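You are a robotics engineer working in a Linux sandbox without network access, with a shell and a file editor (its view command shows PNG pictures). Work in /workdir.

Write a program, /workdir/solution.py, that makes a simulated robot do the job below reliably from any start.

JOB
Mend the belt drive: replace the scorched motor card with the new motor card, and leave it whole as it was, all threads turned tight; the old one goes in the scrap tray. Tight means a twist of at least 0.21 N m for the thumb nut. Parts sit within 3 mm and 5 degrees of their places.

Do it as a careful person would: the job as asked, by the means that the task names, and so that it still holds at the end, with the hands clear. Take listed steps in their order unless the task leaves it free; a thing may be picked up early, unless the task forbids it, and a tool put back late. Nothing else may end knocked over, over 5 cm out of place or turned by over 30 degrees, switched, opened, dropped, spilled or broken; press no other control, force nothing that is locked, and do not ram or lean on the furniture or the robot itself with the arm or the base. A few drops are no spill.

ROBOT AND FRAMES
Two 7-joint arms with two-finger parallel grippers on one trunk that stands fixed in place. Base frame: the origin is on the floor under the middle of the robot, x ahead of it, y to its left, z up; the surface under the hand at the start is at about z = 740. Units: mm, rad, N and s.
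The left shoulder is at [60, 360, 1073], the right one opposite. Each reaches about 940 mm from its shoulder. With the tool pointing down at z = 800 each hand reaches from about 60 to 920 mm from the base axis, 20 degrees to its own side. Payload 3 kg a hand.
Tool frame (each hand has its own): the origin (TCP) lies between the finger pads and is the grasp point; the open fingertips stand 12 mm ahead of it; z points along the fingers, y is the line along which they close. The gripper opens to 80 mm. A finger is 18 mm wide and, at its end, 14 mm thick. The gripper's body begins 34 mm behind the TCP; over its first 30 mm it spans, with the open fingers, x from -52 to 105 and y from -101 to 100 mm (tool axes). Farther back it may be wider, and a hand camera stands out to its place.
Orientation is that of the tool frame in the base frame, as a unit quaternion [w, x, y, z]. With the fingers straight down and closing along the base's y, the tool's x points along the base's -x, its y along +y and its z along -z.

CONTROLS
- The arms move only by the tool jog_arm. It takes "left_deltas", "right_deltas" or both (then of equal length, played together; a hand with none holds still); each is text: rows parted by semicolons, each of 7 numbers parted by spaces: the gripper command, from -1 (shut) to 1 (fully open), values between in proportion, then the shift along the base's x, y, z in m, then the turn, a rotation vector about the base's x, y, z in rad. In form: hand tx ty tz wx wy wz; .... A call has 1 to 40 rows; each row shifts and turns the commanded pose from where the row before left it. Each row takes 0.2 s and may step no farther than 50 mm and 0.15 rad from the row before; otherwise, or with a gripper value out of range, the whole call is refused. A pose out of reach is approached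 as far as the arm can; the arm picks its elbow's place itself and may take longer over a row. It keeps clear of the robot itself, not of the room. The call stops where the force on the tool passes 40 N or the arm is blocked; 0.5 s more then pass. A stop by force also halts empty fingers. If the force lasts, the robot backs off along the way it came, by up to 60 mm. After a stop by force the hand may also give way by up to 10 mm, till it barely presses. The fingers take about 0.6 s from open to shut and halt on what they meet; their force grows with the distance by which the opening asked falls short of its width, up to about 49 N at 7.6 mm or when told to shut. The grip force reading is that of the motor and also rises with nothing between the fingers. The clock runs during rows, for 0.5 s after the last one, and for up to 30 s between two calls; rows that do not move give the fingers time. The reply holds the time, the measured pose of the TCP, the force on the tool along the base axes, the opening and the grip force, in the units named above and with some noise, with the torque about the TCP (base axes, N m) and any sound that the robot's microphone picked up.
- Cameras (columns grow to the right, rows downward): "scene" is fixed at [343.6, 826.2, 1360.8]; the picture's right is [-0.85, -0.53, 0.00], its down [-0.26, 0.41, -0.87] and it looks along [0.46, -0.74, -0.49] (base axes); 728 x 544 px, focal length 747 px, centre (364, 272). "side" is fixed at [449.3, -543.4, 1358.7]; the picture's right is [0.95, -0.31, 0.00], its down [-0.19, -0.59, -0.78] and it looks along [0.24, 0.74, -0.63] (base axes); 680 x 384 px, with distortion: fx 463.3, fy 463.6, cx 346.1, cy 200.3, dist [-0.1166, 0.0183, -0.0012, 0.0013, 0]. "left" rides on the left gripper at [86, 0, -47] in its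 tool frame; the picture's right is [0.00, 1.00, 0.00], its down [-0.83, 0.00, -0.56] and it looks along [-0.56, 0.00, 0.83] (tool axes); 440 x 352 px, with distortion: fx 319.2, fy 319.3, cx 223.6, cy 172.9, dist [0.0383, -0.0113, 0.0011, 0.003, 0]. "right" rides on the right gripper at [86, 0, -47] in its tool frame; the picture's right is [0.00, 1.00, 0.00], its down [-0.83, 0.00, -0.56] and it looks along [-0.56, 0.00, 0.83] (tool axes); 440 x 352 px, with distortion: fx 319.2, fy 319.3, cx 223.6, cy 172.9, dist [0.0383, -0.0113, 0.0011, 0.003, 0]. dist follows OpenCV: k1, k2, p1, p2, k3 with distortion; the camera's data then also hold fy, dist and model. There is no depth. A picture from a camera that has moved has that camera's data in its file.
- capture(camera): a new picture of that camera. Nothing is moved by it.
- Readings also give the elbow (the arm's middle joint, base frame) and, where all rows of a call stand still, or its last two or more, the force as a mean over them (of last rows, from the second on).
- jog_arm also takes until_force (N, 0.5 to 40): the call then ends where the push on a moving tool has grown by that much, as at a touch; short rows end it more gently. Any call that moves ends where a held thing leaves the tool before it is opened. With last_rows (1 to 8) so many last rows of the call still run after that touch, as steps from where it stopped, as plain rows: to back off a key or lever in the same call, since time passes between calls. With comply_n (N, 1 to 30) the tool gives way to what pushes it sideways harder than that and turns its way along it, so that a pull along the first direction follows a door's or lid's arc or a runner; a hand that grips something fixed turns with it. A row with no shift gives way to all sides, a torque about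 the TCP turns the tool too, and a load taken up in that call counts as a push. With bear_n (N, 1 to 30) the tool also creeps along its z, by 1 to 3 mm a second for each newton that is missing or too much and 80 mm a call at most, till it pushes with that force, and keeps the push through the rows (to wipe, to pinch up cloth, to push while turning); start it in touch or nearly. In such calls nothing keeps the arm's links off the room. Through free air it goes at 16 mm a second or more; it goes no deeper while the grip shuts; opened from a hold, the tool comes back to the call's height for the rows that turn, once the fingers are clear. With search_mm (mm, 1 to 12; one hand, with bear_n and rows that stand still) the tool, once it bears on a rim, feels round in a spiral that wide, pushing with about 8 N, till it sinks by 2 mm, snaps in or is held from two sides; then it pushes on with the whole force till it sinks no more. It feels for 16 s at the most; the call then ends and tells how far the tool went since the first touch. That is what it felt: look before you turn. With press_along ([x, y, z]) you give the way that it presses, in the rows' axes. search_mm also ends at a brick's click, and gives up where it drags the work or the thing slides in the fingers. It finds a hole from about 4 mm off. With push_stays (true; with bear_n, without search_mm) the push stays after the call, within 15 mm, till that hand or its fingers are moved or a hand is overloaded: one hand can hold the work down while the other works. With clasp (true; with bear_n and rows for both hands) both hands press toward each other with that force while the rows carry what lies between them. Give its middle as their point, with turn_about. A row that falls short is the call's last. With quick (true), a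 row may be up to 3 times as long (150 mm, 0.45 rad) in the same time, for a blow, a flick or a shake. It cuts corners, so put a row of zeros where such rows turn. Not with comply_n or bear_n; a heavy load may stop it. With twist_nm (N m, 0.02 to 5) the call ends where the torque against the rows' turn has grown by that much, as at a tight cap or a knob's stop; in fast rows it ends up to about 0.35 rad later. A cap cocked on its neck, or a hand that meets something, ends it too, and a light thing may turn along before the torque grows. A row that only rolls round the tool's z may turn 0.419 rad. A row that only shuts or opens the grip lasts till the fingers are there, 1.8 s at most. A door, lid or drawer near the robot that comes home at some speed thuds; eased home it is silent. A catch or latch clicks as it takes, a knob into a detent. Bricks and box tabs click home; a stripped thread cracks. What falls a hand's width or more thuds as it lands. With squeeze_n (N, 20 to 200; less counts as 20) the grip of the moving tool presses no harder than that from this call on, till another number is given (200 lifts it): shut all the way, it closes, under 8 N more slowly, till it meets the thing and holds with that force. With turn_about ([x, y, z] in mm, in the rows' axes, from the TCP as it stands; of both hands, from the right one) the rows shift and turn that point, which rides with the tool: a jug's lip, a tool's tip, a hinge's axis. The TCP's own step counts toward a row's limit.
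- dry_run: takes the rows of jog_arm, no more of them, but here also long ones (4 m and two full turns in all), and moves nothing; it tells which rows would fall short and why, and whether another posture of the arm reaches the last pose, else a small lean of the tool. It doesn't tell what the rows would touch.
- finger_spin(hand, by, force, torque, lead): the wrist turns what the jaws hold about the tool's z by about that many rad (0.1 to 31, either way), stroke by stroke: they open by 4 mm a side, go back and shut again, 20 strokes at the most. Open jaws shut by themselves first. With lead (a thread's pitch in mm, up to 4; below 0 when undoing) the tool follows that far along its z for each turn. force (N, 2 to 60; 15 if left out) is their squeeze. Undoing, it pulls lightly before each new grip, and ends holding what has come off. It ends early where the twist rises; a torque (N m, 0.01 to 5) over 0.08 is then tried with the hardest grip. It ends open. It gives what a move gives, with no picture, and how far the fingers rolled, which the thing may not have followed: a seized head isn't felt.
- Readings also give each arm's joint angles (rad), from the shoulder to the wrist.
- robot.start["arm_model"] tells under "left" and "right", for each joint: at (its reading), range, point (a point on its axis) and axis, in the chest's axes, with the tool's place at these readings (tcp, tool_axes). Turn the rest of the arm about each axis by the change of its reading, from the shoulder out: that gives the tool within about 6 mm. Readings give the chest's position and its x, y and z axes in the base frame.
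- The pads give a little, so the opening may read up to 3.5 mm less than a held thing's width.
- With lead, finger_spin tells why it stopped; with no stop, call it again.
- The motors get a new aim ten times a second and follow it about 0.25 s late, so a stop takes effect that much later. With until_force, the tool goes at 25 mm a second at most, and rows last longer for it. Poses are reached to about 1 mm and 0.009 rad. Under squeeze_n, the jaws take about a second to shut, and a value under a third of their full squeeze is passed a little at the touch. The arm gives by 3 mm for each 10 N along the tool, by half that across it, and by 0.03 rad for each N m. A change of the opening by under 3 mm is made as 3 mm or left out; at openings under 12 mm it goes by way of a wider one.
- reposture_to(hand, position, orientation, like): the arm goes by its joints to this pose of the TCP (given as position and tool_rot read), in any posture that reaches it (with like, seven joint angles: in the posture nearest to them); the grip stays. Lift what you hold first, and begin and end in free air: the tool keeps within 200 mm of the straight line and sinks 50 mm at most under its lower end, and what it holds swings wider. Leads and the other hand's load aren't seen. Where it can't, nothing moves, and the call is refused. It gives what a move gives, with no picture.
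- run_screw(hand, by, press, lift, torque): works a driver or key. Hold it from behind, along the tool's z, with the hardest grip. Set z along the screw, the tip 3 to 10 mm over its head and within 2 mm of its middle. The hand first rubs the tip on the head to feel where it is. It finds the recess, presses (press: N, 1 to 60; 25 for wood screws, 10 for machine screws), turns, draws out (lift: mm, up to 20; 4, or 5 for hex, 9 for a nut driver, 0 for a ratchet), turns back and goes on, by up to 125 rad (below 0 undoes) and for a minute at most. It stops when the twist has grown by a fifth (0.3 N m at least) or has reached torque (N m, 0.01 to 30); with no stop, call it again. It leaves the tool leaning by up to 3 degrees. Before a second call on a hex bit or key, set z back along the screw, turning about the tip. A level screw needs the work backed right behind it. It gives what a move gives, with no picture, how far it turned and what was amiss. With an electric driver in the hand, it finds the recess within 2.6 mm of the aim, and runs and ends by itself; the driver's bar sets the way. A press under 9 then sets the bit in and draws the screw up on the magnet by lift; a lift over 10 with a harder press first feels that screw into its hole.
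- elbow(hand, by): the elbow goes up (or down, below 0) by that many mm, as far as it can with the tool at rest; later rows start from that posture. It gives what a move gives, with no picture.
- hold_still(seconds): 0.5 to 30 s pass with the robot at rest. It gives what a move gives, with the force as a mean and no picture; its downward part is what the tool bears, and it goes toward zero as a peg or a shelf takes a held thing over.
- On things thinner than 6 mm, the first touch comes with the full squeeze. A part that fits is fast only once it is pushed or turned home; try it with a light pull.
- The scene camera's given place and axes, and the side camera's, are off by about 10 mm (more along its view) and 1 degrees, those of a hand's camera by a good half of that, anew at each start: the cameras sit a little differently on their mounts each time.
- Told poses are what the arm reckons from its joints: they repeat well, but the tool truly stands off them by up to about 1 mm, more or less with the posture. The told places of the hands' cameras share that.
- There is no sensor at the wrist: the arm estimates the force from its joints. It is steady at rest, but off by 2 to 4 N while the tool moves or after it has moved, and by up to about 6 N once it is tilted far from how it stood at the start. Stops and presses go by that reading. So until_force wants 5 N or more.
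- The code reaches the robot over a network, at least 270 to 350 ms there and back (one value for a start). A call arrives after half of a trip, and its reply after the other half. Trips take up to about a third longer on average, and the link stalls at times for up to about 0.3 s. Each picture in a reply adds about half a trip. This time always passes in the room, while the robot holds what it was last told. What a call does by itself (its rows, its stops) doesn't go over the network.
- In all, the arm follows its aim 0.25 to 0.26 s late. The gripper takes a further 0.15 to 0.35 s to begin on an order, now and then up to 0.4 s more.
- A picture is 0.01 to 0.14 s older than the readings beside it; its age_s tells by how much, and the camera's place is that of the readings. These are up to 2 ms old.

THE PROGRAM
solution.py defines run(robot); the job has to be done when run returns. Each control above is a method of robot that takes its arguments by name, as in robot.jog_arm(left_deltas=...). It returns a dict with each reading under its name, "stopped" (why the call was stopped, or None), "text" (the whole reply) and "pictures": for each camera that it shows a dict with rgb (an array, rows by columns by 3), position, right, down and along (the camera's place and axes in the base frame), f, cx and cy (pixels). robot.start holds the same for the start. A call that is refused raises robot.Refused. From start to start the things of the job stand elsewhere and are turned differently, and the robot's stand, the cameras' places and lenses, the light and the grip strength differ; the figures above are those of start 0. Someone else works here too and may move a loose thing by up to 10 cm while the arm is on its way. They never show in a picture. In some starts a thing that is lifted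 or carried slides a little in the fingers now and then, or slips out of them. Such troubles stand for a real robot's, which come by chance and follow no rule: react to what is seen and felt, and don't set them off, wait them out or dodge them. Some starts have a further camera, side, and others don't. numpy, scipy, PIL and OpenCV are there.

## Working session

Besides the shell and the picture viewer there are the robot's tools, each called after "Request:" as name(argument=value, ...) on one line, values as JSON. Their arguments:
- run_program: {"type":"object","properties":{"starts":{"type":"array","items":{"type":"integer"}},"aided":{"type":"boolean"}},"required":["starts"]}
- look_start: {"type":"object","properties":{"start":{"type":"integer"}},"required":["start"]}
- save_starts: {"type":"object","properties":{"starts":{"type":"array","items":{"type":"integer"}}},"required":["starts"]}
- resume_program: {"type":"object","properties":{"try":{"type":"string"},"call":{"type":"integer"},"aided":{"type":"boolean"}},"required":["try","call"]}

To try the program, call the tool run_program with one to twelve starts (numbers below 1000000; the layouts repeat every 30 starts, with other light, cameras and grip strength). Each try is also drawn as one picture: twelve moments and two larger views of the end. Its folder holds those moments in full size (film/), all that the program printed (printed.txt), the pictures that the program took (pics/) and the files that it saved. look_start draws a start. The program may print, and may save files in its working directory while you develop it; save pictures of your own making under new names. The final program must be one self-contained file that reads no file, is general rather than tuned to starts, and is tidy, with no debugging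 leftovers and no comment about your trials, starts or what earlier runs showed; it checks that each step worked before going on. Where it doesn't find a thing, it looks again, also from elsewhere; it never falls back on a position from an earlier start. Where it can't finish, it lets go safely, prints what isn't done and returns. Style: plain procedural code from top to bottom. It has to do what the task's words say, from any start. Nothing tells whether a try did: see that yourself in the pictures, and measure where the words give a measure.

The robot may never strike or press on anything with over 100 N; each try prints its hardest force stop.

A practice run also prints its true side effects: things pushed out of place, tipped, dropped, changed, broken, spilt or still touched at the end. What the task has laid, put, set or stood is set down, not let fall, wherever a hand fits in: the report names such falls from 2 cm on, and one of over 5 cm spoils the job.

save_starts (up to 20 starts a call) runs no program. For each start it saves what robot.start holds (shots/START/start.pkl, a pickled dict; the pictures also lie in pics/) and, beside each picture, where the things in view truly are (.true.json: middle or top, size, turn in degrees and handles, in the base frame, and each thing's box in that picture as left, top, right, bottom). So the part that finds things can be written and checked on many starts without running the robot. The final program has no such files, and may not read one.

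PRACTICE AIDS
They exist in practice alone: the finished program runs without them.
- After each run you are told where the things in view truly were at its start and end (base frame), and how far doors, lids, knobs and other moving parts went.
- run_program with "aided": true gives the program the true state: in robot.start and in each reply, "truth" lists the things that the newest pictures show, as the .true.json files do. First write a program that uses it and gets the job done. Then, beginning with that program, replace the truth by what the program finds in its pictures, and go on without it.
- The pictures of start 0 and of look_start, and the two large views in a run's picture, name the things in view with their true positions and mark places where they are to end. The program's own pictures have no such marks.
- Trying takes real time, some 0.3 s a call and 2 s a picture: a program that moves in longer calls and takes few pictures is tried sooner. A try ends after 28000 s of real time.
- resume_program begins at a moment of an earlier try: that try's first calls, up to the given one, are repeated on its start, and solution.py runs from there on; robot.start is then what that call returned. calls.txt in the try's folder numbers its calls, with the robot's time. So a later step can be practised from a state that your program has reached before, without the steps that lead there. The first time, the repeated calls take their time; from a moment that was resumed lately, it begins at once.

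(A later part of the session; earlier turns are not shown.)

View /workdir/v/a.png

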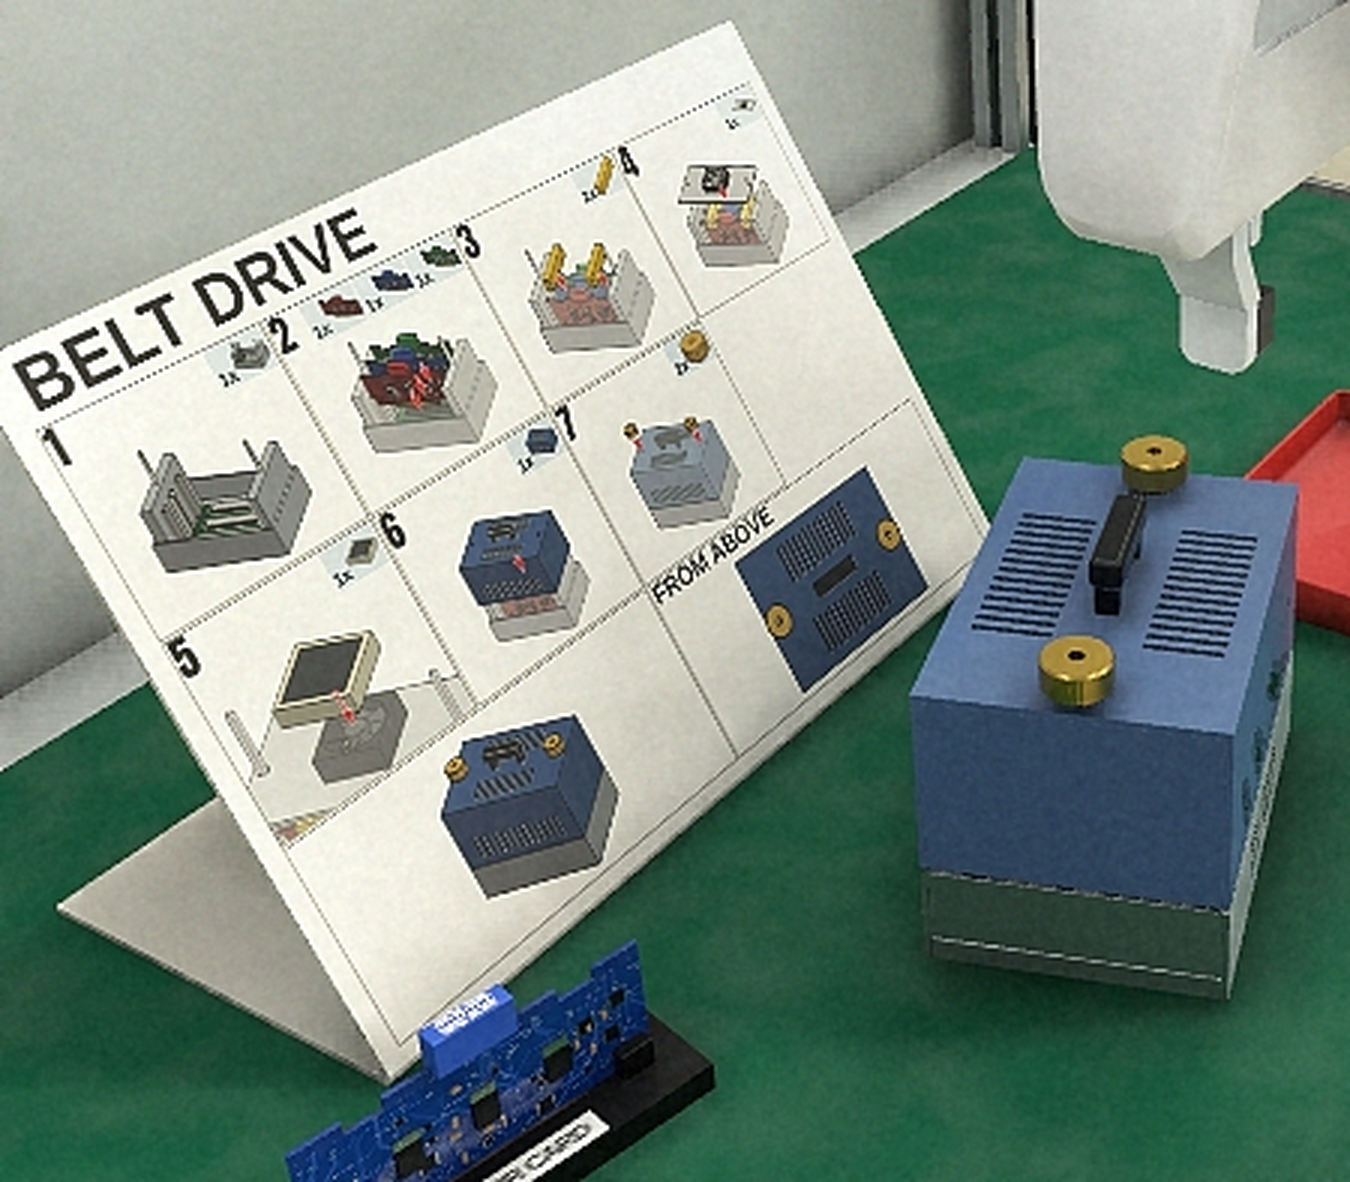

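```bash
cd /workdir; cat > dev/base.py <<'E'
import numpy as np, cv2, pickle, json
from scipy.spatial.transform import Rotation as Rot
np.set_printoptions(precision=2,suppress=True,linewidth=200)
S={}
def init(robot):
    S['robot']=robot; S['last']=robot.start; S['grip']={'left':1.0,'right':1.0}; S['n']=0; S['truth']={}
    note(robot.start)
def note(r):
    if 'left_position' in r: S['last']=r
    for t in r.get('truth',[]) or []:
        if isinstance(t,dict): S['truth'].setdefault(t['name'],[]).append(t)
    return r
def pose(h):
    r=S['last']; q=r[h+'_tool_rot']
    return np.array(r[h+'_position'],float), Rot.from_quat([q[1],q[2],q[3],q[0]]).as_matrix()
def down(yaw,pitch=0):
    "yaw deg about z from the start orientation; pitch>0 points the fingers toward the camera side"
    return Rot.from_euler('z',yaw,degrees=True).as_matrix()@Rot.from_euler('y',pitch,degrees=True).as_matrix()@np.diag([-1.,1,-1])
def brief(h,r,tag=''):
    print(tag,'t=%.1f'%r['time_s'],r[h+'_position'],'F',r[h+'_ft_force'],'T',r[h+'_torque'],'w',r[h+'_width'],'ff',r[h+'_finger_force'],'stop',r['stopped'],flush=True)
    ex=[l for l in r['text'].split('\n') if not l.startswith(('left_','right_','time_s','chest'))]
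    if ex: print('      ',ex)
def rows(h,R,**kw):
    txt='; '.join(' '.join('%.6f'%v for v in r) for r in R)
    r=note(S['robot'].jog_arm(**{h+'_deltas':txt},**kw))
    return r
def move(h,p=None,R=None,grip=None,step=40,rstep=0.14,tag='',wait=0,**kw):
    p0,R0=pose(h)
    if grip is not None: S['grip'][h]=grip
    g=S['grip'][h]
    d=np.zeros(3) if p is None else np.array(p,float)-p0
    w=np.zeros(3) if R is None else Rot.from_matrix(R@R0.T).as_rotvec()
    n=int(max(1,np.ceil(np.linalg.norm(d)/step),np.ceil(np.linalg.norm(w)/rstep)))
    L=[[g,*(d/n/1000),*(w/n)]]*n+[[g,0,0,0,0,0,0]]*wait
    while L:
        r=rows(h,L[:40],**kw); L=L[40:]
        if r['stopped']: break
    brief(h,r,tag)
    return r
def shift(h,d,**kw):
    return move(h,pose(h)[0]+np.array(d,float),**kw)
def gv(w): return w/40.0-1
def grip(h,w,**kw):
    S['grip'][h]=gv(w)
    r=rows(h,[[gv(w),0,0,0,0,0,0]]*2,**kw); brief(h,r,'grip %g'%w); return r
def snap(cam,name):
    r=note(S['robot'].capture(camera=cam))
    p=r['pictures'][cam]
    S['n']+=1
    d=dict(p); d['truth']=r.get('truth'); d['last']={k:v for k,v in S['last'].items() if k not in('pictures','arm_model')}
    pickle.dump(d,open('s_%s.pkl'%name,'wb'))
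    cv2.imwrite('s_%s.png'%name,p['rgb'][:,:,::-1])
    return p
CAMP=np.array([86,0,-47.]); CAMA=np.array([-0.5633,0,0.8263])
def look(h,target,dist,R,**kw):
    p=np.array(target,float)-R@(CAMP+CAMA*dist)
    return move(h,p,R,**kw)
E
cat > dev/e1.py <<'E'
def run(robot):
    init(robot)
    print(robot.start.keys()); print(robot.start.get('truth'))
    import os; print(os.getcwd())
    h='left'
    r=move(h,[600,250,1100],down(0))
    print(r.keys(), r['pictures'].keys()); print(r['text'])
    r=robot.capture(camera='left'); print(r.keys(), r['text'])
    for i,(y,z,x) in enumerate([(330,900,1000),(230,900,1000),(130,900,1000),(330,830,960),(230,830,960)]):
        look(h,[x,y,z],260,down(0,-20)); snap(h,'poster%d'%i)
    move(h,[650,300,1100],down(0))
    look(h,[836,451,781],200,down(-12,0)); snap(h,'card0')
    look(h,[836,451,781],200,down(-12,30)); snap(h,'card1')
    move(h,[650,300,1100],down(0))
    look(h,[739,178,870],240,down(19,30)); snap(h,'top')
    look(h,[739,178,870],240,down(19,0)); snap(h,'top2')
E
cat dev/base.py dev/e1.py > solution.py
```

```text
(no output)
```

Request:
run_program(starts=[0], aided=true)

```text
start 0: the program ran to its end; ended at 32 s after 22 calls; force stops 0; side effects: none; picture: runs/003_start0/film.png
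truly, at the start (base frame, mm): drive chassis middle [739.0, 178.0, 810.0], turned -71.0 degrees; drive cover middle [739.0, 178.0, 842.0], turned -71.0 degrees; motor card middle [836.0, 451.0, 781.0], turned -102.0 degrees; thumb nut middle [714.0, 251.0, 878.0], turned -71.0 degrees; thumb nut middle [764.0, 106.0, 878.0], turned -71.0 degrees; scrap top [757.0, -99.0, 744.0], turned -90.0 degrees; scrap tray middle [757.0, -99.0, 752.0], turned -90.0 degrees
truly, at the end (base frame, mm): drive chassis middle [739.0, 178.0, 810.0], turned -71.0 degrees; drive cover middle [739.0, 178.0, 842.0], turned -71.0 degrees; motor card middle [836.0, 451.0, 781.0], turned -102.0 degrees; thumb nut middle [714.0, 251.0, 878.0], turned -71.0 degrees; thumb nut middle [764.0, 106.0, 878.0], turned -71.0 degrees; scrap top [757.0, -99.0, 744.0], turned -90.0 degrees; leaflet middle [997.0, 231.0, 873.0], turned -90.0 degrees; scrap tray middle [757.0, -99.0, 752.0], turned -90.0 degrees; card holder middle [836.0, 451.0, 752.0], turned -102.0 degrees

right_joint angles: [0.295, 0.01, 0.075, 1.866, -0.003, 1.265, 0.372]
right_elbow: [139.8, -329.1, 1388.0]
left joints allow a turn about the tool's z of: [3.84, -1.745]
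chest position: [-0.2, 0.1, 1073.0]
chest axes: [[1.0, 0.0, 0.0001], [0.0, 1.0, -0.0001], [-0.0001, 0.0001, 1.0]]
dict_keys(['stopped', 'text', 'taken', 'truth', 'pictures']) taken
 t=4.4 [885.2, 329.8, 1035.9] F [-0.3, -0.1, -3.1] T [-0.12, -0.03, -0.1] w 79.9 ff 0.0 stop None
       ["left joints allow a turn about the tool's z of: [4.014, -2.269]"]
 t=6.4 [886.0, 230.6, 1037.5] F [0.1, 1.8, -1.9] T [-0.28, -0.07, 0.01] w 79.9 ff 0.0 stop None
       ["left joints allow a turn about the tool's z of: [4.014, -2.094]"]
 t=9.3 [885.9, 130.7, 1036.4] F [-0.6, 1.1, -1.4] T [-0.15, -0.04, 0.05] w 79.9 ff 0.0 stop None
       ["left joints allow a turn about the tool's z of: [4.014, -1.745]"]
 t=12.1 [845.0, 329.5, 967.9] F [1.0, 1.3, -0.9] T [-0.18, -0.01, -0.12] w 79.9 ff 0.2 stop None
       ["left joints allow a turn about the tool's z of: [4.014, -2.443]"]
 t=14.2 [846.6, 229.4, 965.9] F [0.3, 1.0, -2.5] T [-0.14, 0.13, -0.03] w 79.9 ff 0.1 stop None
       ["left joints allow a turn about the tool's z of: [4.189, -2.094]"]
 t=17.1 [649.1, 301.1, 1101.2] F [-0.5, 1.8, -3.7] T [-0.14, -0.01, -0.05] w 79.9 ff 0.2 stop None
       ["left joints allow a turn about the tool's z of: [3.665, -1.92]"]
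 t=20.3 [810.8, 455.3, 900.5] F [0.7, -0.1, -3.6] T [-0.15, 0.09, -0.05] w 79.9 ff 0.1 stop None
       ["left joints allow a turn about the tool's z of: [3.491, -2.618]"]
 t=23.0 [828.3, 451.8, 899.4] F [1.0, 0.6, -2.6] T [-0.07, 0.17, 0.08] w 79.9 ff 0.1 stop None
       ['left hand out of reach, approached as far as the arm can: row 2 (row 2: the arm is stretched; short by 13.0 mm and 0.105 rad)', "left joints allow a turn about the tool's z of: [3.316, -2.443]"]
 t=26.3 [650.1, 300.0, 1099.1] F [0.1, 0.8, -2.4] T [-0.11, 0.09, 0.01] w 79.9 ff 0.1 stop None
       ["left joints allow a turn about the tool's z of: [3.665, -1.92]"]
 t=29.1 [745.5, 211.1, 1040.6] F [-1.5, 1.0, -3.9] T [-0.19, 0.06, -0.08] w 79.9 ff 0.1 stop None
       ['left hand out of reach, approached as far as the arm can: row 5 (row 5: the arm is stretched; short by 36.0 mm and 0.122 rad)', "left joints allow a turn about the tool's z of: [4.189, -1.571]"]
 t=31.8 [692.0, 162.5, 1020.9] F [-1.0, 0.9, -3.8] T [-0.06, -0.08, 0.05] w 79.9 ff 0.1 stop None
       ["left joints allow a turn about the tool's z of: [4.363, -1.571]"]
```

```bash
cd /workdir; ls runs/003_start0 runs/003_start0/*/; head -c 2500 runs/003_start0/printed.txt; cat runs/003_start0/calls.txt | cut -c1-200
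cat > dev/mont.py <<'E'
import sys,glob
from PIL import Image, ImageDraw
out=sys.argv[1]; cols=int(sys.argv[2]); sc=float(sys.argv[3]); fs=sys.argv[4:]
ims=[Image.open(f).convert('RGB') for f in fs]
w=max(int(i.width*sc) for i in ims); h=max(int(i.height*sc) for i in ims)
M=Image.new('RGB',(w*cols,h*((len(ims)+cols-1)//cols)))
for k,(i,f) in enumerate(zip(ims,fs)):
    i=i.resize((int(i.width*sc),int(i.height*sc)),Image.LANCZOS if sc<1 else Image.BICUBIC)
    ImageDraw.Draw(i).text((3,3),'/'.join(f.split('/')[-2:])[-40:],fill=(255,0,255))
    M.paste(i,((k%cols)*w,(k//cols)*h))
M.save(out)
E
python3 dev/mont.py v/a.png 2 2 runs/003_start0/s_poster{0,1,2,3}.png;python3 dev/mont.py v/b.png 2 2 runs/003_start0/s_{card0,card1,top,top2}.png
```

```text
runs/003_start0:
calls.txt
film
film.png
pics
printed.txt
s_card0.pkl
s_card0.png
s_card1.pkl
s_card1.png
s_poster0.pkl
s_poster0.png
s_poster1.pkl
s_poster1.png
s_poster2.pkl
s_poster2.png
s_poster3.pkl
s_poster3.png
s_poster4.pkl
s_poster4.png
s_top.pkl
s_top.png
s_top2.pkl
s_top2.png
solution.py

runs/003_start0/film/:
00_0s.png
01_6s.png
02_6s.png
03_12s.png
04_12s.png
05_17s.png
06_17s.png
07_23s.png
08_23s.png
09_29s.png
10_29s.png
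11_32s.png

runs/003_start0/pics/:
000_left.json
000_left.png
000_right.json
000_right.png
000_scene.json
000_scene.png
000_side.json
000_side.png
002_left.json
002_left.png
004_left.json
004_left.png
007_left.json
007_left.png
009_left.json
009_left.png
012_left.json
012_left.png
014_left.json
014_left.png
018_left.json
018_left.png
021_left.json
021_left.png
025_left.json
025_left.png
027_left.json
027_left.png
dict_keys(['stopped', 'text', 'time_s', 'left_position', 'left_tool_rot', 'left_ft_force', 'left_torque', 'left_width', 'left_finger_force', 'left_joint angles', 'left_elbow', 'right_position', 'right_tool_rot', 'right_ft_force', 'right_torque', 'right_width', 'right_finger_force', 'right_joint angles', 'right_elbow', 'chest position', 'chest axes', 'truth', 'pictures', 'arm_model'])
[{'name': 'drive chassis', 'centre': [739.0, 178.0, 810.0], 'size': [180.0, 122.0, 141.0], 'yaw': -71.0, 'tilt': 0, 'foot_top_z': [740.0, 881.0]}, {'name': 'drive cover', 'centre': [739.0, 178.0, 842.0], 'size': [180.0, 122.0, 108.0], 'yaw': -71.0, 'tilt': 0, 'foot_top_z': [788.0, 896.0]}, {'name': 'motor card', 'centre': [836.0, 451.0, 781.0], 'size': [138.0, 10.0, 72.0], 'yaw': -102.0, 'tilt': 0, 'foot_top_z': [745.0, 817.0]}, {'name': 'thumb nut', 'centre': [714.0, 251.0, 878.0], 'size': [28.0, 28.0, 17.0], 'yaw': -71.0, 'tilt': 0, 'foot_top_z': [870.0, 887.0]}, {'name': 'thumb nut', 'centre': [764.0, 106.0, 878.0], 'size': [28.0, 28.0, 17.0], 'yaw': -71.0, 'tilt': 0, 'foot_top_z': [870.0, 887.0]}, {'name': 'scrap', 'top': [757.0, -99.0, 744.0], 'size': [184.0, 114.0], 'yaw': -90.0}, {'name': 'scrap tray', 'centre': [757.0, -99.0, 752.0], 'size': [190.0, 120.0, 25.0], 'yaw': -90.0, 'tilt': 0, 'foot_top_z': [740.0, 765.0]}]
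/workdir/runs/003_start0
 t=1.3 [600.0, 249.9, 1100.1] F [1.1, 0.0, -2.8] T [-0.24, 0.14, 0.0] w 79.9 ff 0.1 stop None
       ["left joints allow a turn about the tool's z of: [3.84, -1.745]"]
dict_keys(['stopped', 'text', 'time_s', 'left_position', 'left_tool_rot', 'left_ft_force', 'left_torque', 'left_width', 'left_finger_force', 'left_joint angles', 'left_elbow', 'right_position', 'right_tool_rot', 'right_ft_force', 'right_torque', 'right_width', 'right_finger_force', 'right_joint angles', 'right_elbow', "left joints allow a turn about the tool's z of", 'chest position', 'chest axes', 'truth', 'pictures']) dict_keys([])
time_s: 1.3
left_position: [600.0, 249.9, 1100.1]
left_tool_rot: [0.0, 0.0, 1.0, 0.002]
left_ft_force: [1.1, 0.0, -2.8]
left_torque: [-0.24, 0.14, 0.0]
left_width: 79.9
left_finger_force: 0.1
left_joint angles: [0.099, -0.009, 0.103, 2.004, -0.002, 1.148, 0.202]
left_elbow: [138.2, 343.9, 1389.9]
right_position: [586.5, -155.6, 1144.8]
right_tool_rot: [0.001, 0.0, 1.0, -0.001]
right_ft_force: [0.0, 0.5, -1.9]
right_torque: [-0.15, -0.02, -0.05]
right_width: 79.9
right_finger_force: 0.1
right_joint angles: [0.295, 0.01, 0.075, 1.866, -0.1 1.3 s jog_arm
2 1.7 s capture
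3 4.4 s jog_arm
4 4.7 s capture
5 6.4 s jog_arm
6 6.7 s capture
7 9.3 s jog_arm
8 9.7 s capture
9 12.1 s jog_arm
10 12.4 s capture
11 14.2 s jog_arm
12 14.6 s capture
13 17.1 s jog_arm
14 20.3 s jog_arm
15 20.6 s capture
16 23.0 s jog_arm
17 23.3 s capture
18 26.3 s jog_arm
19 29.1 s jog_arm
20 29.4 s capture
21 31.8 s jog_arm
22 32.1 s capture
```

View /workdir/v/a.png

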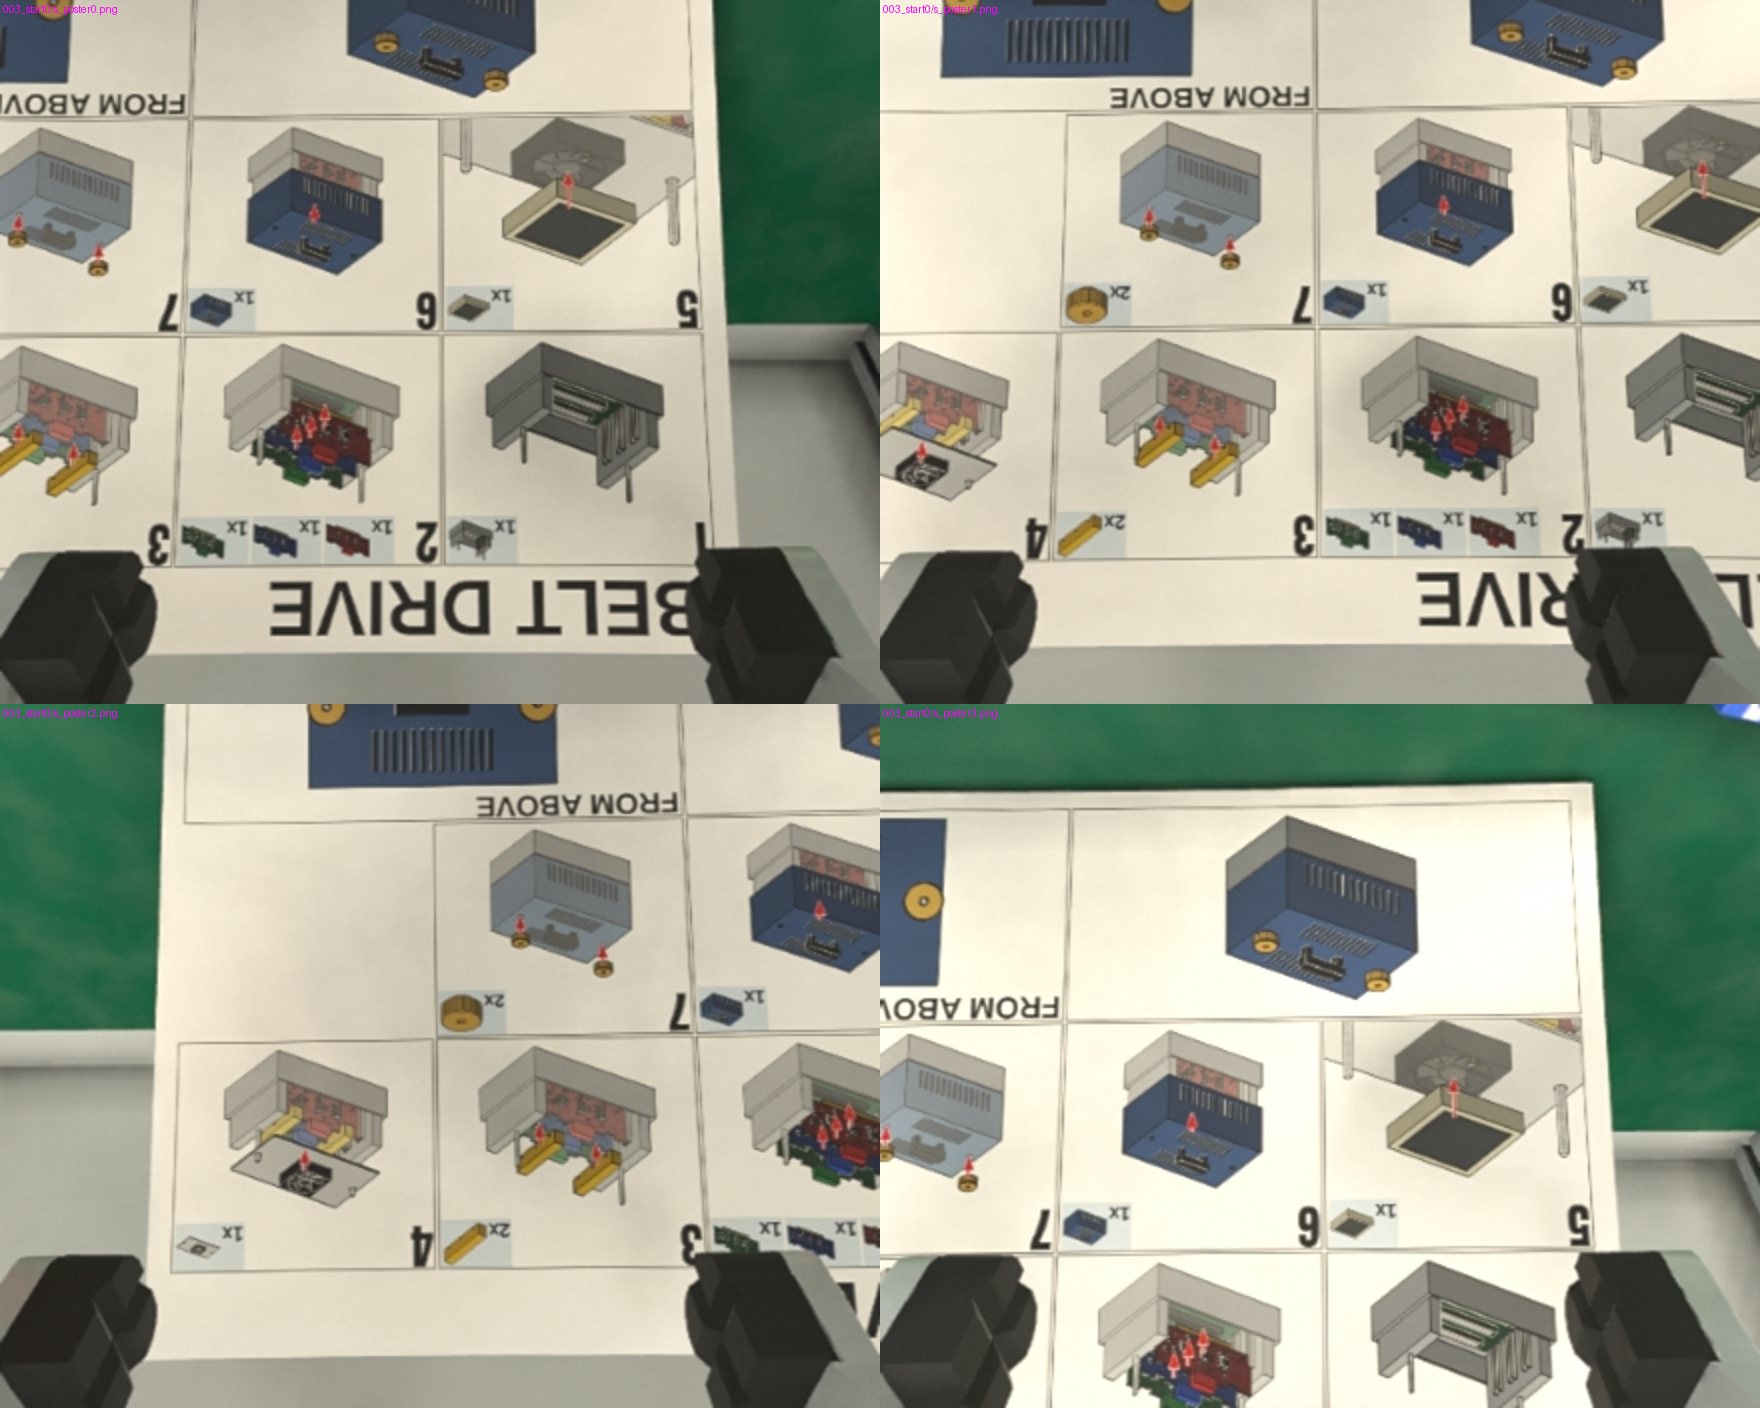

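View /workdir/v/b.png

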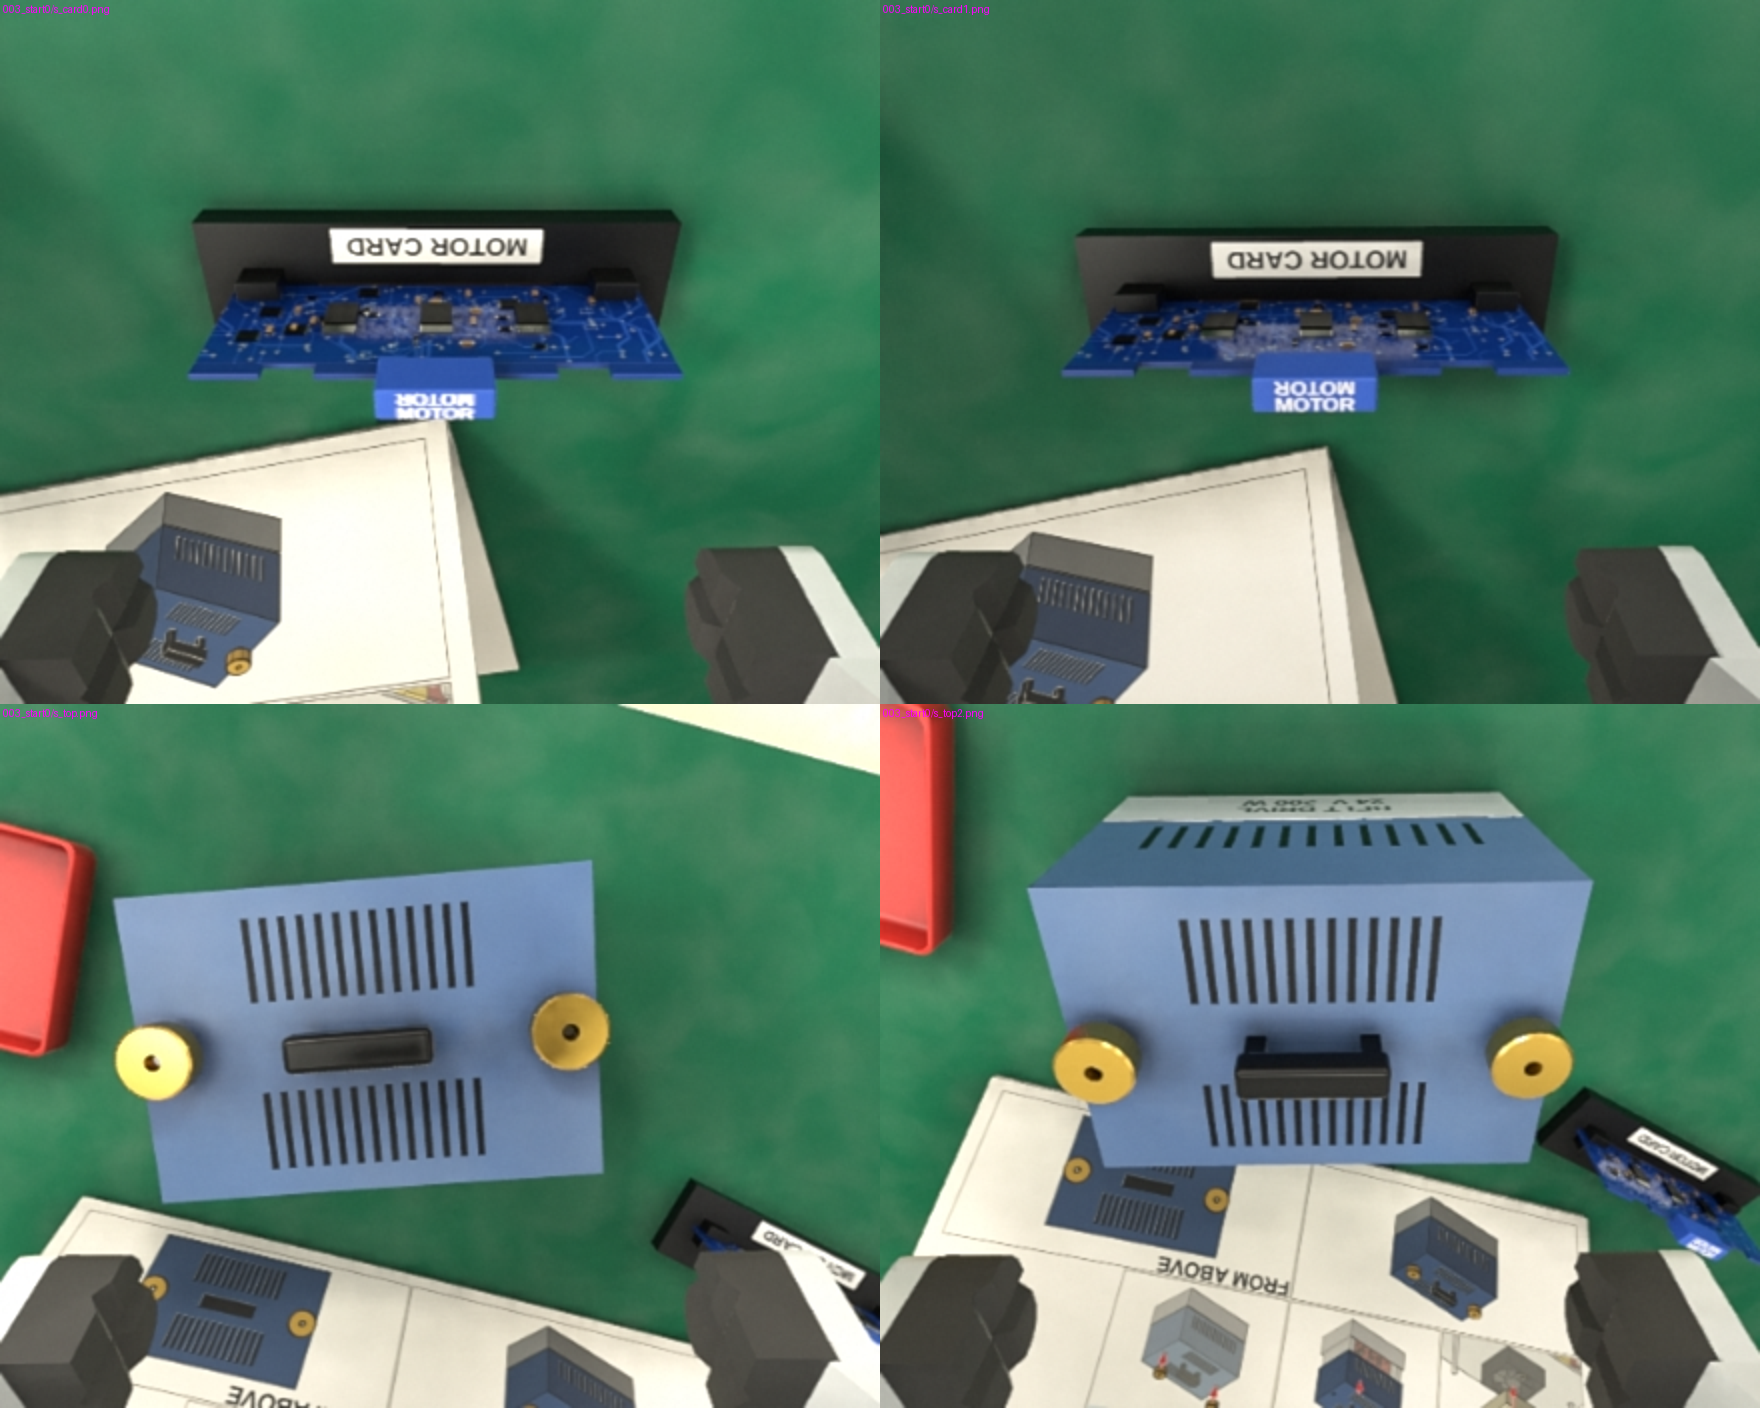

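```bash
cd /workdir; cat > dev/lay2.py <<'E'
import json,glob,pickle,numpy as np
for s in range(30):
    T={}
    for f in glob.glob(f'shots/{s}/pics/*.true.json'):
        for t in json.load(open(f))['things']:
            T[(t['name'],tuple(t.get('centre',t.get('top'))))]=t
    o='%2d '%s
    for nm in('drive chassis','thumb nut','motor card','scrap','leaflet'):
        for k in sorted(T):
            if k[0]==nm:
                p=np.array(k[1][:2]); 
                o+=' %s'%nm[:5]+(' (%d,%d,%d)'%(*p,T[k]['yaw']) if nm!='thumb nut' else '')+' L%d R%d |'%(np.linalg.norm(p-[60,360]),np.linalg.norm(p-[60,-360]))
    print(o)
E
python3 dev/lay2.py
cat > dev/e1.py <<'E'
def spin(h,**kw):
    r=note(S['robot'].finger_spin(hand=h,**kw)); brief(h,r,'spin %s'%kw); return r
def run(robot):
    init(robot)
    h='left'
    for k,(n,park) in enumerate([([714,251],[620,400]),([764,106],[620,450])]):
        move(h,[*n,960],down(19),grip=gv(46))
        move(h,[*n,884],step=20)
        snap(h,'nut%d'%k)
        for i in range(5):
            r=spin(h,by=-20,force=20,lead=-1.0)
            snap(h,'nut%d_%d'%(k,i))
            if r[h+'_width']<29.5: break
        S['grip'][h]=-1
        shift(h,[0,0,50],step=10)
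        snap(h,'nutup%d'%k)
        move(h,[*park,940])
        move(h,[*park,780])
        move(h,[*park,745],until_force=8)
        grip(h,46)
        move(h,[*park,960])
    look(h,[739,178,870],200,down(19,0)); snap(h,'top2')
E
cat dev/base.py dev/e1.py > solution.py
```

```text
 0  drive (739,178,-71) L702 R866 | thumb L663 R895 | thumb L748 R844 | motor (836,451,-102) L781 R1122 | scrap (757,-99,-90) L834 R744 |
 1  drive (762,132,-90) L738 R857 | thumb L765 R815 | thumb L718 R903 | motor (803,373,-122) L743 R1043 | scrap (718,-83,-18) L793 R713 |
 2  drive (737,-78,-103) L806 R733 | thumb L835 R690 | thumb L783 R780 | motor (889,346,-103) L829 R1088 | scrap (816,-338,-76) L1028 R756 |
 3  drive (739,97,-131) L728 R818 | thumb L706 R744 | thumb L758 R893 | motor (816,361,-78) L756 R1044 | scrap (903,-200,-118) L1012 R858 |
 4  drive (707,110,-82) L693 R799 | thumb L659 R838 | thumb L733 R766 | motor (746,505,-92) L701 R1104 | scrap (870,-122,-96) L942 R844 |
 5  drive (761,95,-52) L749 R835 | thumb L685 R832 | thumb L816 R846 | motor (754,369,-61) L694 R1006 | scrap (733,-180,-110) L862 R696 |
 6  drive (668,109,-103) L657 R767 | thumb L674 R709 | thumb L649 R828 | motor (772,326,-69) L712 R988 | scrap (767,-132,-5) L861 R742 |
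 7  drive (695,168,-135) L663 R825 | thumb L631 R749 | thumb L703 R903 | motor (909,216,-73) L861 R1025 | scrap (788,-170,-114) L900 R752 |
 8  drive (688,254,-106) L636 R878 | thumb L632 R811 | thumb L649 R945 | motor (906,366,-90) L846 R1114 | scrap (791,-3,125) L816 R813 |
 9  drive (702,152,-103) L674 R821 | thumb L686 R762 | thumb L673 R883 | motor (823,434,-59) L766 R1101 | scrap (775,-97,-112) L848 R761 |
10  drive (767,89,-72) L757 R837 | thumb L711 R859 | thumb L807 R820 | motor (834,404,-67) L775 R1087 | scrap (743,-176,-65) L868 R707 |
11  drive (788,-50,-152) L835 R791 | thumb L796 R714 | thumb L879 R867 | motor (876,275,-104) L820 R1033 | scrap (805,-274,-91) L978 R749 |
12  drive (809,119,-140) L786 R889 | thumb L748 R812 | thumb L829 R964 | motor (740,415,-75) L682 R1031 | scrap (841,-231,-75) L979 R791 |
13  drive (769,107,-112) L752 R848 | thumb L753 R786 | thumb L759 R913 | motor (774,396,-82) L714 R1039 | scrap (756,-166,-83) L872 R722 |
14  drive (756,146,-67) L728 R860 | thumb L681 R881 | thumb L779 R845 | motor (918,298,-115) L860 R1081 | scrap (793,-229,-57) L940 R744 |
15  drive (730,115,-142) L713 R821 | thumb L675 R744 | thumb L756 R897 | motor (874,354,-86) L814 R1082 | scrap (727,-115,21) L818 R710 |
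16  drive (714,143,-102) L689 R825 | thumb L702 R767 | thumb L684 R884 | motor (802,367,-67) L742 R1038 | scrap (853,-192,-119) L966 R810 |
17  drive (759,70,-69) L756 R820 | thumb L706 R838 | thumb L812 R810 | motor (817,366,-57) L757 R1048 | scrap (876,-294,-62) L1045 R818 |
18  drive (743,113,-68) L726 R830 | thumb L677 R850 | thumb L780 R817 | motor (800,481,-98) L749 R1120 | scrap (840,-188,-86) L953 R798 |
19  drive (768,50,-112) L772 R818 | thumb L778 R758 | thumb L774 R880 | motor (730,357,-82) L670 R981 | scrap (790,-160,19) L896 R756 |
20  drive (744,124,-135) L723 R837 | thumb L692 R761 | thumb L760 R913 | motor (746,358,-57) L686 R993 | scrap (794,-203,-53) L925 R750 |
21  drive (772,157,-84) L740 R879 | thumb L714 R919 | thumb L772 R843 | motor (951,339,-55) L891 R1132 | scrap (823,-254,-87) L979 R770 |
22  drive (822,255,-119) L769 R979 | thumb L744 R908 | thumb L799 R1051 | motor (942,483,-65) L890 R1220 | scrap (810,24,-166) L821 R842 |
23  drive (690,129,-127) L671 R797 | thumb L653 R723 | thumb L698 R872 | motor (857,280,-93) L801 R1022 | scrap (781,-159,72) L888 R748 |
24  drive (687,68,-79) L691 R759 | thumb L649 R792 | thumb L739 R732 | motor (912,406,-122) L853 R1145 | scrap (785,-222,-107) L929 R738 |
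25  drive (729,76,-55) L726 R798 | thumb L662 R799 | thumb L793 R804 | motor (829,305,-73) L770 R1016 | scrap (765,-191,-55) L894 R724 |
26  drive (752,233,-96) L703 R911 | thumb L713 R856 | thumb L700 R967 | motor (913,255,-110) L859 R1051 | scrap (809,-51,44) L854 R810 |
27  drive (711,152,-81) L683 R828 | thumb L653 R869 | thumb L721 R793 | motor (722,501,-53) L676 R1086 | scrap (874,-139,-124) L954 R843 |
28  drive (738,157,-81) L707 R852 | thumb L677 R890 | thumb L745 R819 | motor (749,441,-84) L693 R1056 | scrap (793,-94,-59) L862 R779 |
29  drive (750,130,-147) L727 R846 | thumb L681 R768 | thumb L778 R923 | motor (954,237,-116) L902 R1075 | scrap (803,-217,-129) L940 R756 |
```

Request:
run_program(starts=[0], aided=true)

```text
start 0: the program ran to its end; ended at 455 s after 36 calls; force stops 0; side effects: none; picture: runs/004_start0/film.png
truly, at the start (base frame, mm): drive chassis middle [739.0, 178.0, 810.0], turned -71.0 degrees; drive cover middle [739.0, 178.0, 842.0], turned -71.0 degrees; motor card middle [836.0, 451.0, 781.0], turned -102.0 degrees; thumb nut middle [714.0, 251.0, 878.0], turned -71.0 degrees; thumb nut middle [764.0, 106.0, 878.0], turned -71.0 degrees; scrap top [757.0, -99.0, 744.0], turned -90.0 degrees; scrap tray middle [757.0, -99.0, 752.0], turned -90.0 degrees
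truly, at the end (base frame, mm): drive chassis middle [739.0, 178.0, 810.0], turned -71.0 degrees; drive cover middle [739.0, 178.0, 842.0], turned -71.0 degrees; motor card middle [836.0, 451.0, 781.0], turned -102.0 degrees; thumb nut middle [621.0, 399.0, 748.0], turned 27.0 degrees; thumb nut middle [620.0, 449.0, 748.0], turned -5.0 degrees; scrap top [757.0, -99.0, 744.0], turned -90.0 degrees; leaflet middle [997.0, 231.0, 873.0], turned -90.0 degrees; scrap tray middle [757.0, -99.0, 752.0], turned -90.0 degrees; card holder middle [836.0, 451.0, 752.0], turned -102.0 degrees
0.03] w 46.2 ff 0.1 stop None
       ["left joints allow a turn about the tool's z of: [4.538, -1.571]"]
spin {'by': -20, 'force': 20, 'lead': -1.0} t=275.9 [764.5, 106.6, 886.2] F [-0.5, 1.1, -2.4] T [-0.18, 0.0, -0.09] w 42.7 ff 0.1 stop None
       ['fingers rolled: -13.788', 'strokes: 5']
spin {'by': -20, 'force': 20, 'lead': -1.0} t=339.4 [764.2, 105.4, 888.0] F [-1.2, 0.1, -1.2] T [0.0, -0.07, -0.05] w 42.7 ff 0.0 stop None
       ['fingers rolled: -12.566', 'strokes: 5']
spin {'by': -20, 'force': 20, 'lead': -1.0} t=403.9 [763.7, 105.7, 889.4] F [-0.6, 0.3, -2.6] T [-0.02, -0.11, 0.17] w 42.4 ff 0.0 stop None
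       ['fingers rolled: -12.566', 'strokes: 5']
spin {'by': -20, 'force': 20, 'lead': -1.0} t=437.8 [764.1, 105.8, 894.5] F [-0.4, -0.2, -2.1] T [-0.04, -0.02, 0.02] w 27.5 ff 18.8 stop it has come off its thread and is still held
       ['fingers rolled: -6.283', 'strokes: 3', 'stopped: it has come off its thread and is still held']
 t=440.2 [764.1, 106.1, 944.6] F [-1.1, 0.0, -3.4] T [-0.12, -0.12, -0.06] w 27.0 ff 46.9 stop None
       ["left joints allow a turn about the tool's z of: [5.934, -0.349]"]
 t=443.6 [619.4, 450.0, 940.0] F [-1.8, -0.2, -4.0] T [-0.02, -0.31, 0.03] w 27.0 ff 46.9 stop None
       ["left joints allow a turn about the tool's z of: [5.061, -1.222]"]
 t=445.6 [620.5, 449.4, 779.3] F [-1.5, -0.4, -2.2] T [-0.09, -0.06, 0.11] w 27.0 ff 47.1 stop None
       ["left joints allow a turn about the tool's z of: [5.76, -1.396]"]
 t=447.9 [620.1, 450.0, 753.1] F [-0.5, -1.2, -3.4] T [0.07, 0.24, 0.15] w 27.0 ff 47.4 stop stopped in row 1 (left hand): the force on the tool changed by as much as was asked; the commanded pose now lies on the row's line, as far along as the tool got
       ["left joints allow a turn about the tool's z of: [5.76, -1.396]", "stopped in row 1 (left hand): the force on the tool changed by as much as was asked; the commanded pose now lies on the row's line, as far along as the tool got"]
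grip 46 t=449.6 [620.1, 449.9, 753.1] F [-0.1, -1.1, -3.4] T [0.05, 0.23, 0.15] w 46.2 ff 0.1 stop None
       ["left joints allow a turn about the tool's z of: [5.76, -1.396]"]
 t=451.7 [620.0, 450.0, 960.6] F [0.0, 0.5, -2.4] T [-0.14, -0.02, -0.06] w 46.2 ff 0.0 stop None
       ["left joints allow a turn about the tool's z of: [5.061, -0.698]"]
 t=454.6 [713.4, 169.7, 987.8] F [-1.7, 1.2, -2.3] T [-0.26, 0.05, 0.08] w 46.2 ff 0.1 stop None
       ["left joints allow a turn about the tool's z of: [4.712, -1.571]"]
```

```bash
cd /workdir; grep -v "joints allow" runs/004_start0/printed.txt | cut -c1-250 | head -24; python3 dev/mont.py v/a.png 3 1.2 runs/004_start0/s_{nut0,nut0_1,nutup0,nut1,nutup1,top2}.png
```

```text
 t=2.4 [713.5, 251.2, 959.3] F [-0.1, 1.3, -2.6] T [-0.15, 0.14, -0.09] w 45.9 ff 0.1 stop None
 t=4.1 [714.0, 251.0, 884.5] F [-2.0, 0.0, -1.3] T [-0.16, -0.04, 0.08] w 45.9 ff 0.0 stop None
spin {'by': -20, 'force': 20, 'lead': -1.0} t=69.1 [714.1, 251.0, 886.5] F [-0.7, 1.8, -3.5] T [-0.3, 0.02, 0.01] w 42.7 ff 0.0 stop None
       ['fingers rolled: -14.312', 'strokes: 6']
spin {'by': -20, 'force': 20, 'lead': -1.0} t=132.1 [713.8, 251.2, 888.0] F [-0.1, 0.9, -2.6] T [-0.27, -0.03, -0.11] w 42.7 ff 0.0 stop None
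       ['fingers rolled: -12.566', 'strokes: 5']
spin {'by': -20, 'force': 20, 'lead': -1.0} t=193.7 [712.9, 251.6, 895.8] F [0.4, 0.2, -4.0] T [-0.08, 0.02, -0.19] w 27.5 ff 19.3 stop it has come off its thread and is still held
       ['fingers rolled: -12.566', 'strokes: 5', 'stopped: it has come off its thread and is still held']
 t=196.1 [713.1, 250.9, 945.2] F [-0.6, -0.8, -3.5] T [0.05, 0.0, -0.07] w 27.3 ff 47.5 stop None
 t=198.5 [619.4, 400.3, 940.8] F [0.6, 0.1, -3.8] T [0.15, 0.0, -0.11] w 27.3 ff 46.9 stop None
 t=200.4 [620.9, 400.1, 780.2] F [-0.4, -0.6, -2.7] T [-0.04, 0.3, 0.0] w 27.3 ff 46.8 stop None
 t=202.7 [619.6, 399.3, 753.6] F [-0.8, 1.4, -2.1] T [-0.19, -0.02, 0.12] w 27.3 ff 47.0 stop stopped in row 1 (left hand): the force on the tool changed by as much as was asked; the commanded pose now lies on the row's line, as far along as the tool
grip 46 t=204.3 [620.8, 399.9, 753.7] F [-0.5, 1.4, -2.3] T [-0.28, 0.02, 0.11] w 46.2 ff 0.1 stop None
 t=206.5 [619.4, 400.6, 960.0] F [-0.7, 0.8, -3.4] T [-0.3, -0.15, -0.04] w 46.2 ff 0.1 stop None
 t=209.9 [763.3, 105.6, 960.0] F [-0.3, -0.8, -2.3] T [-0.04, 0.21, 0.02] w 46.2 ff 0.1 stop None
 t=211.6 [764.7, 105.2, 884.6] F [0.2, -0.2, -2.9] T [-0.16, 0.15, 0.03] w 46.2 ff 0.1 stop None
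spin {'by': -20, 'force': 20, 'lead': -1.0} t=275.9 [764.5, 106.6, 886.2] F [-0.5, 1.1, -2.4] T [-0.18, 0.0, -0.09] w 42.7 ff 0.1 stop None
       ['fingers rolled: -13.788', 'strokes: 5']
spin {'by': -20, 'force': 20, 'lead': -1.0} t=339.4 [764.2, 105.4, 888.0] F [-1.2, 0.1, -1.2] T [0.0, -0.07, -0.05] w 42.7 ff 0.0 stop None
       ['fingers rolled: -12.566', 'strokes: 5']
spin {'by': -20, 'force': 20, 'lead': -1.0} t=403.9 [763.7, 105.7, 889.4] F [-0.6, 0.3, -2.6] T [-0.02, -0.11, 0.17] w 42.4 ff 0.0 stop None
       ['fingers rolled: -12.566', 'strokes: 5']
spin {'by': -20, 'force': 20, 'lead': -1.0} t=437.8 [764.1, 105.8, 894.5] F [-0.4, -0.2, -2.1] T [-0.04, -0.02, 0.02] w 27.5 ff 18.8 stop it has come off its thread and is still held
       ['fingers rolled: -6.283', 'strokes: 3', 'stopped: it has come off its thread and is still held']
```

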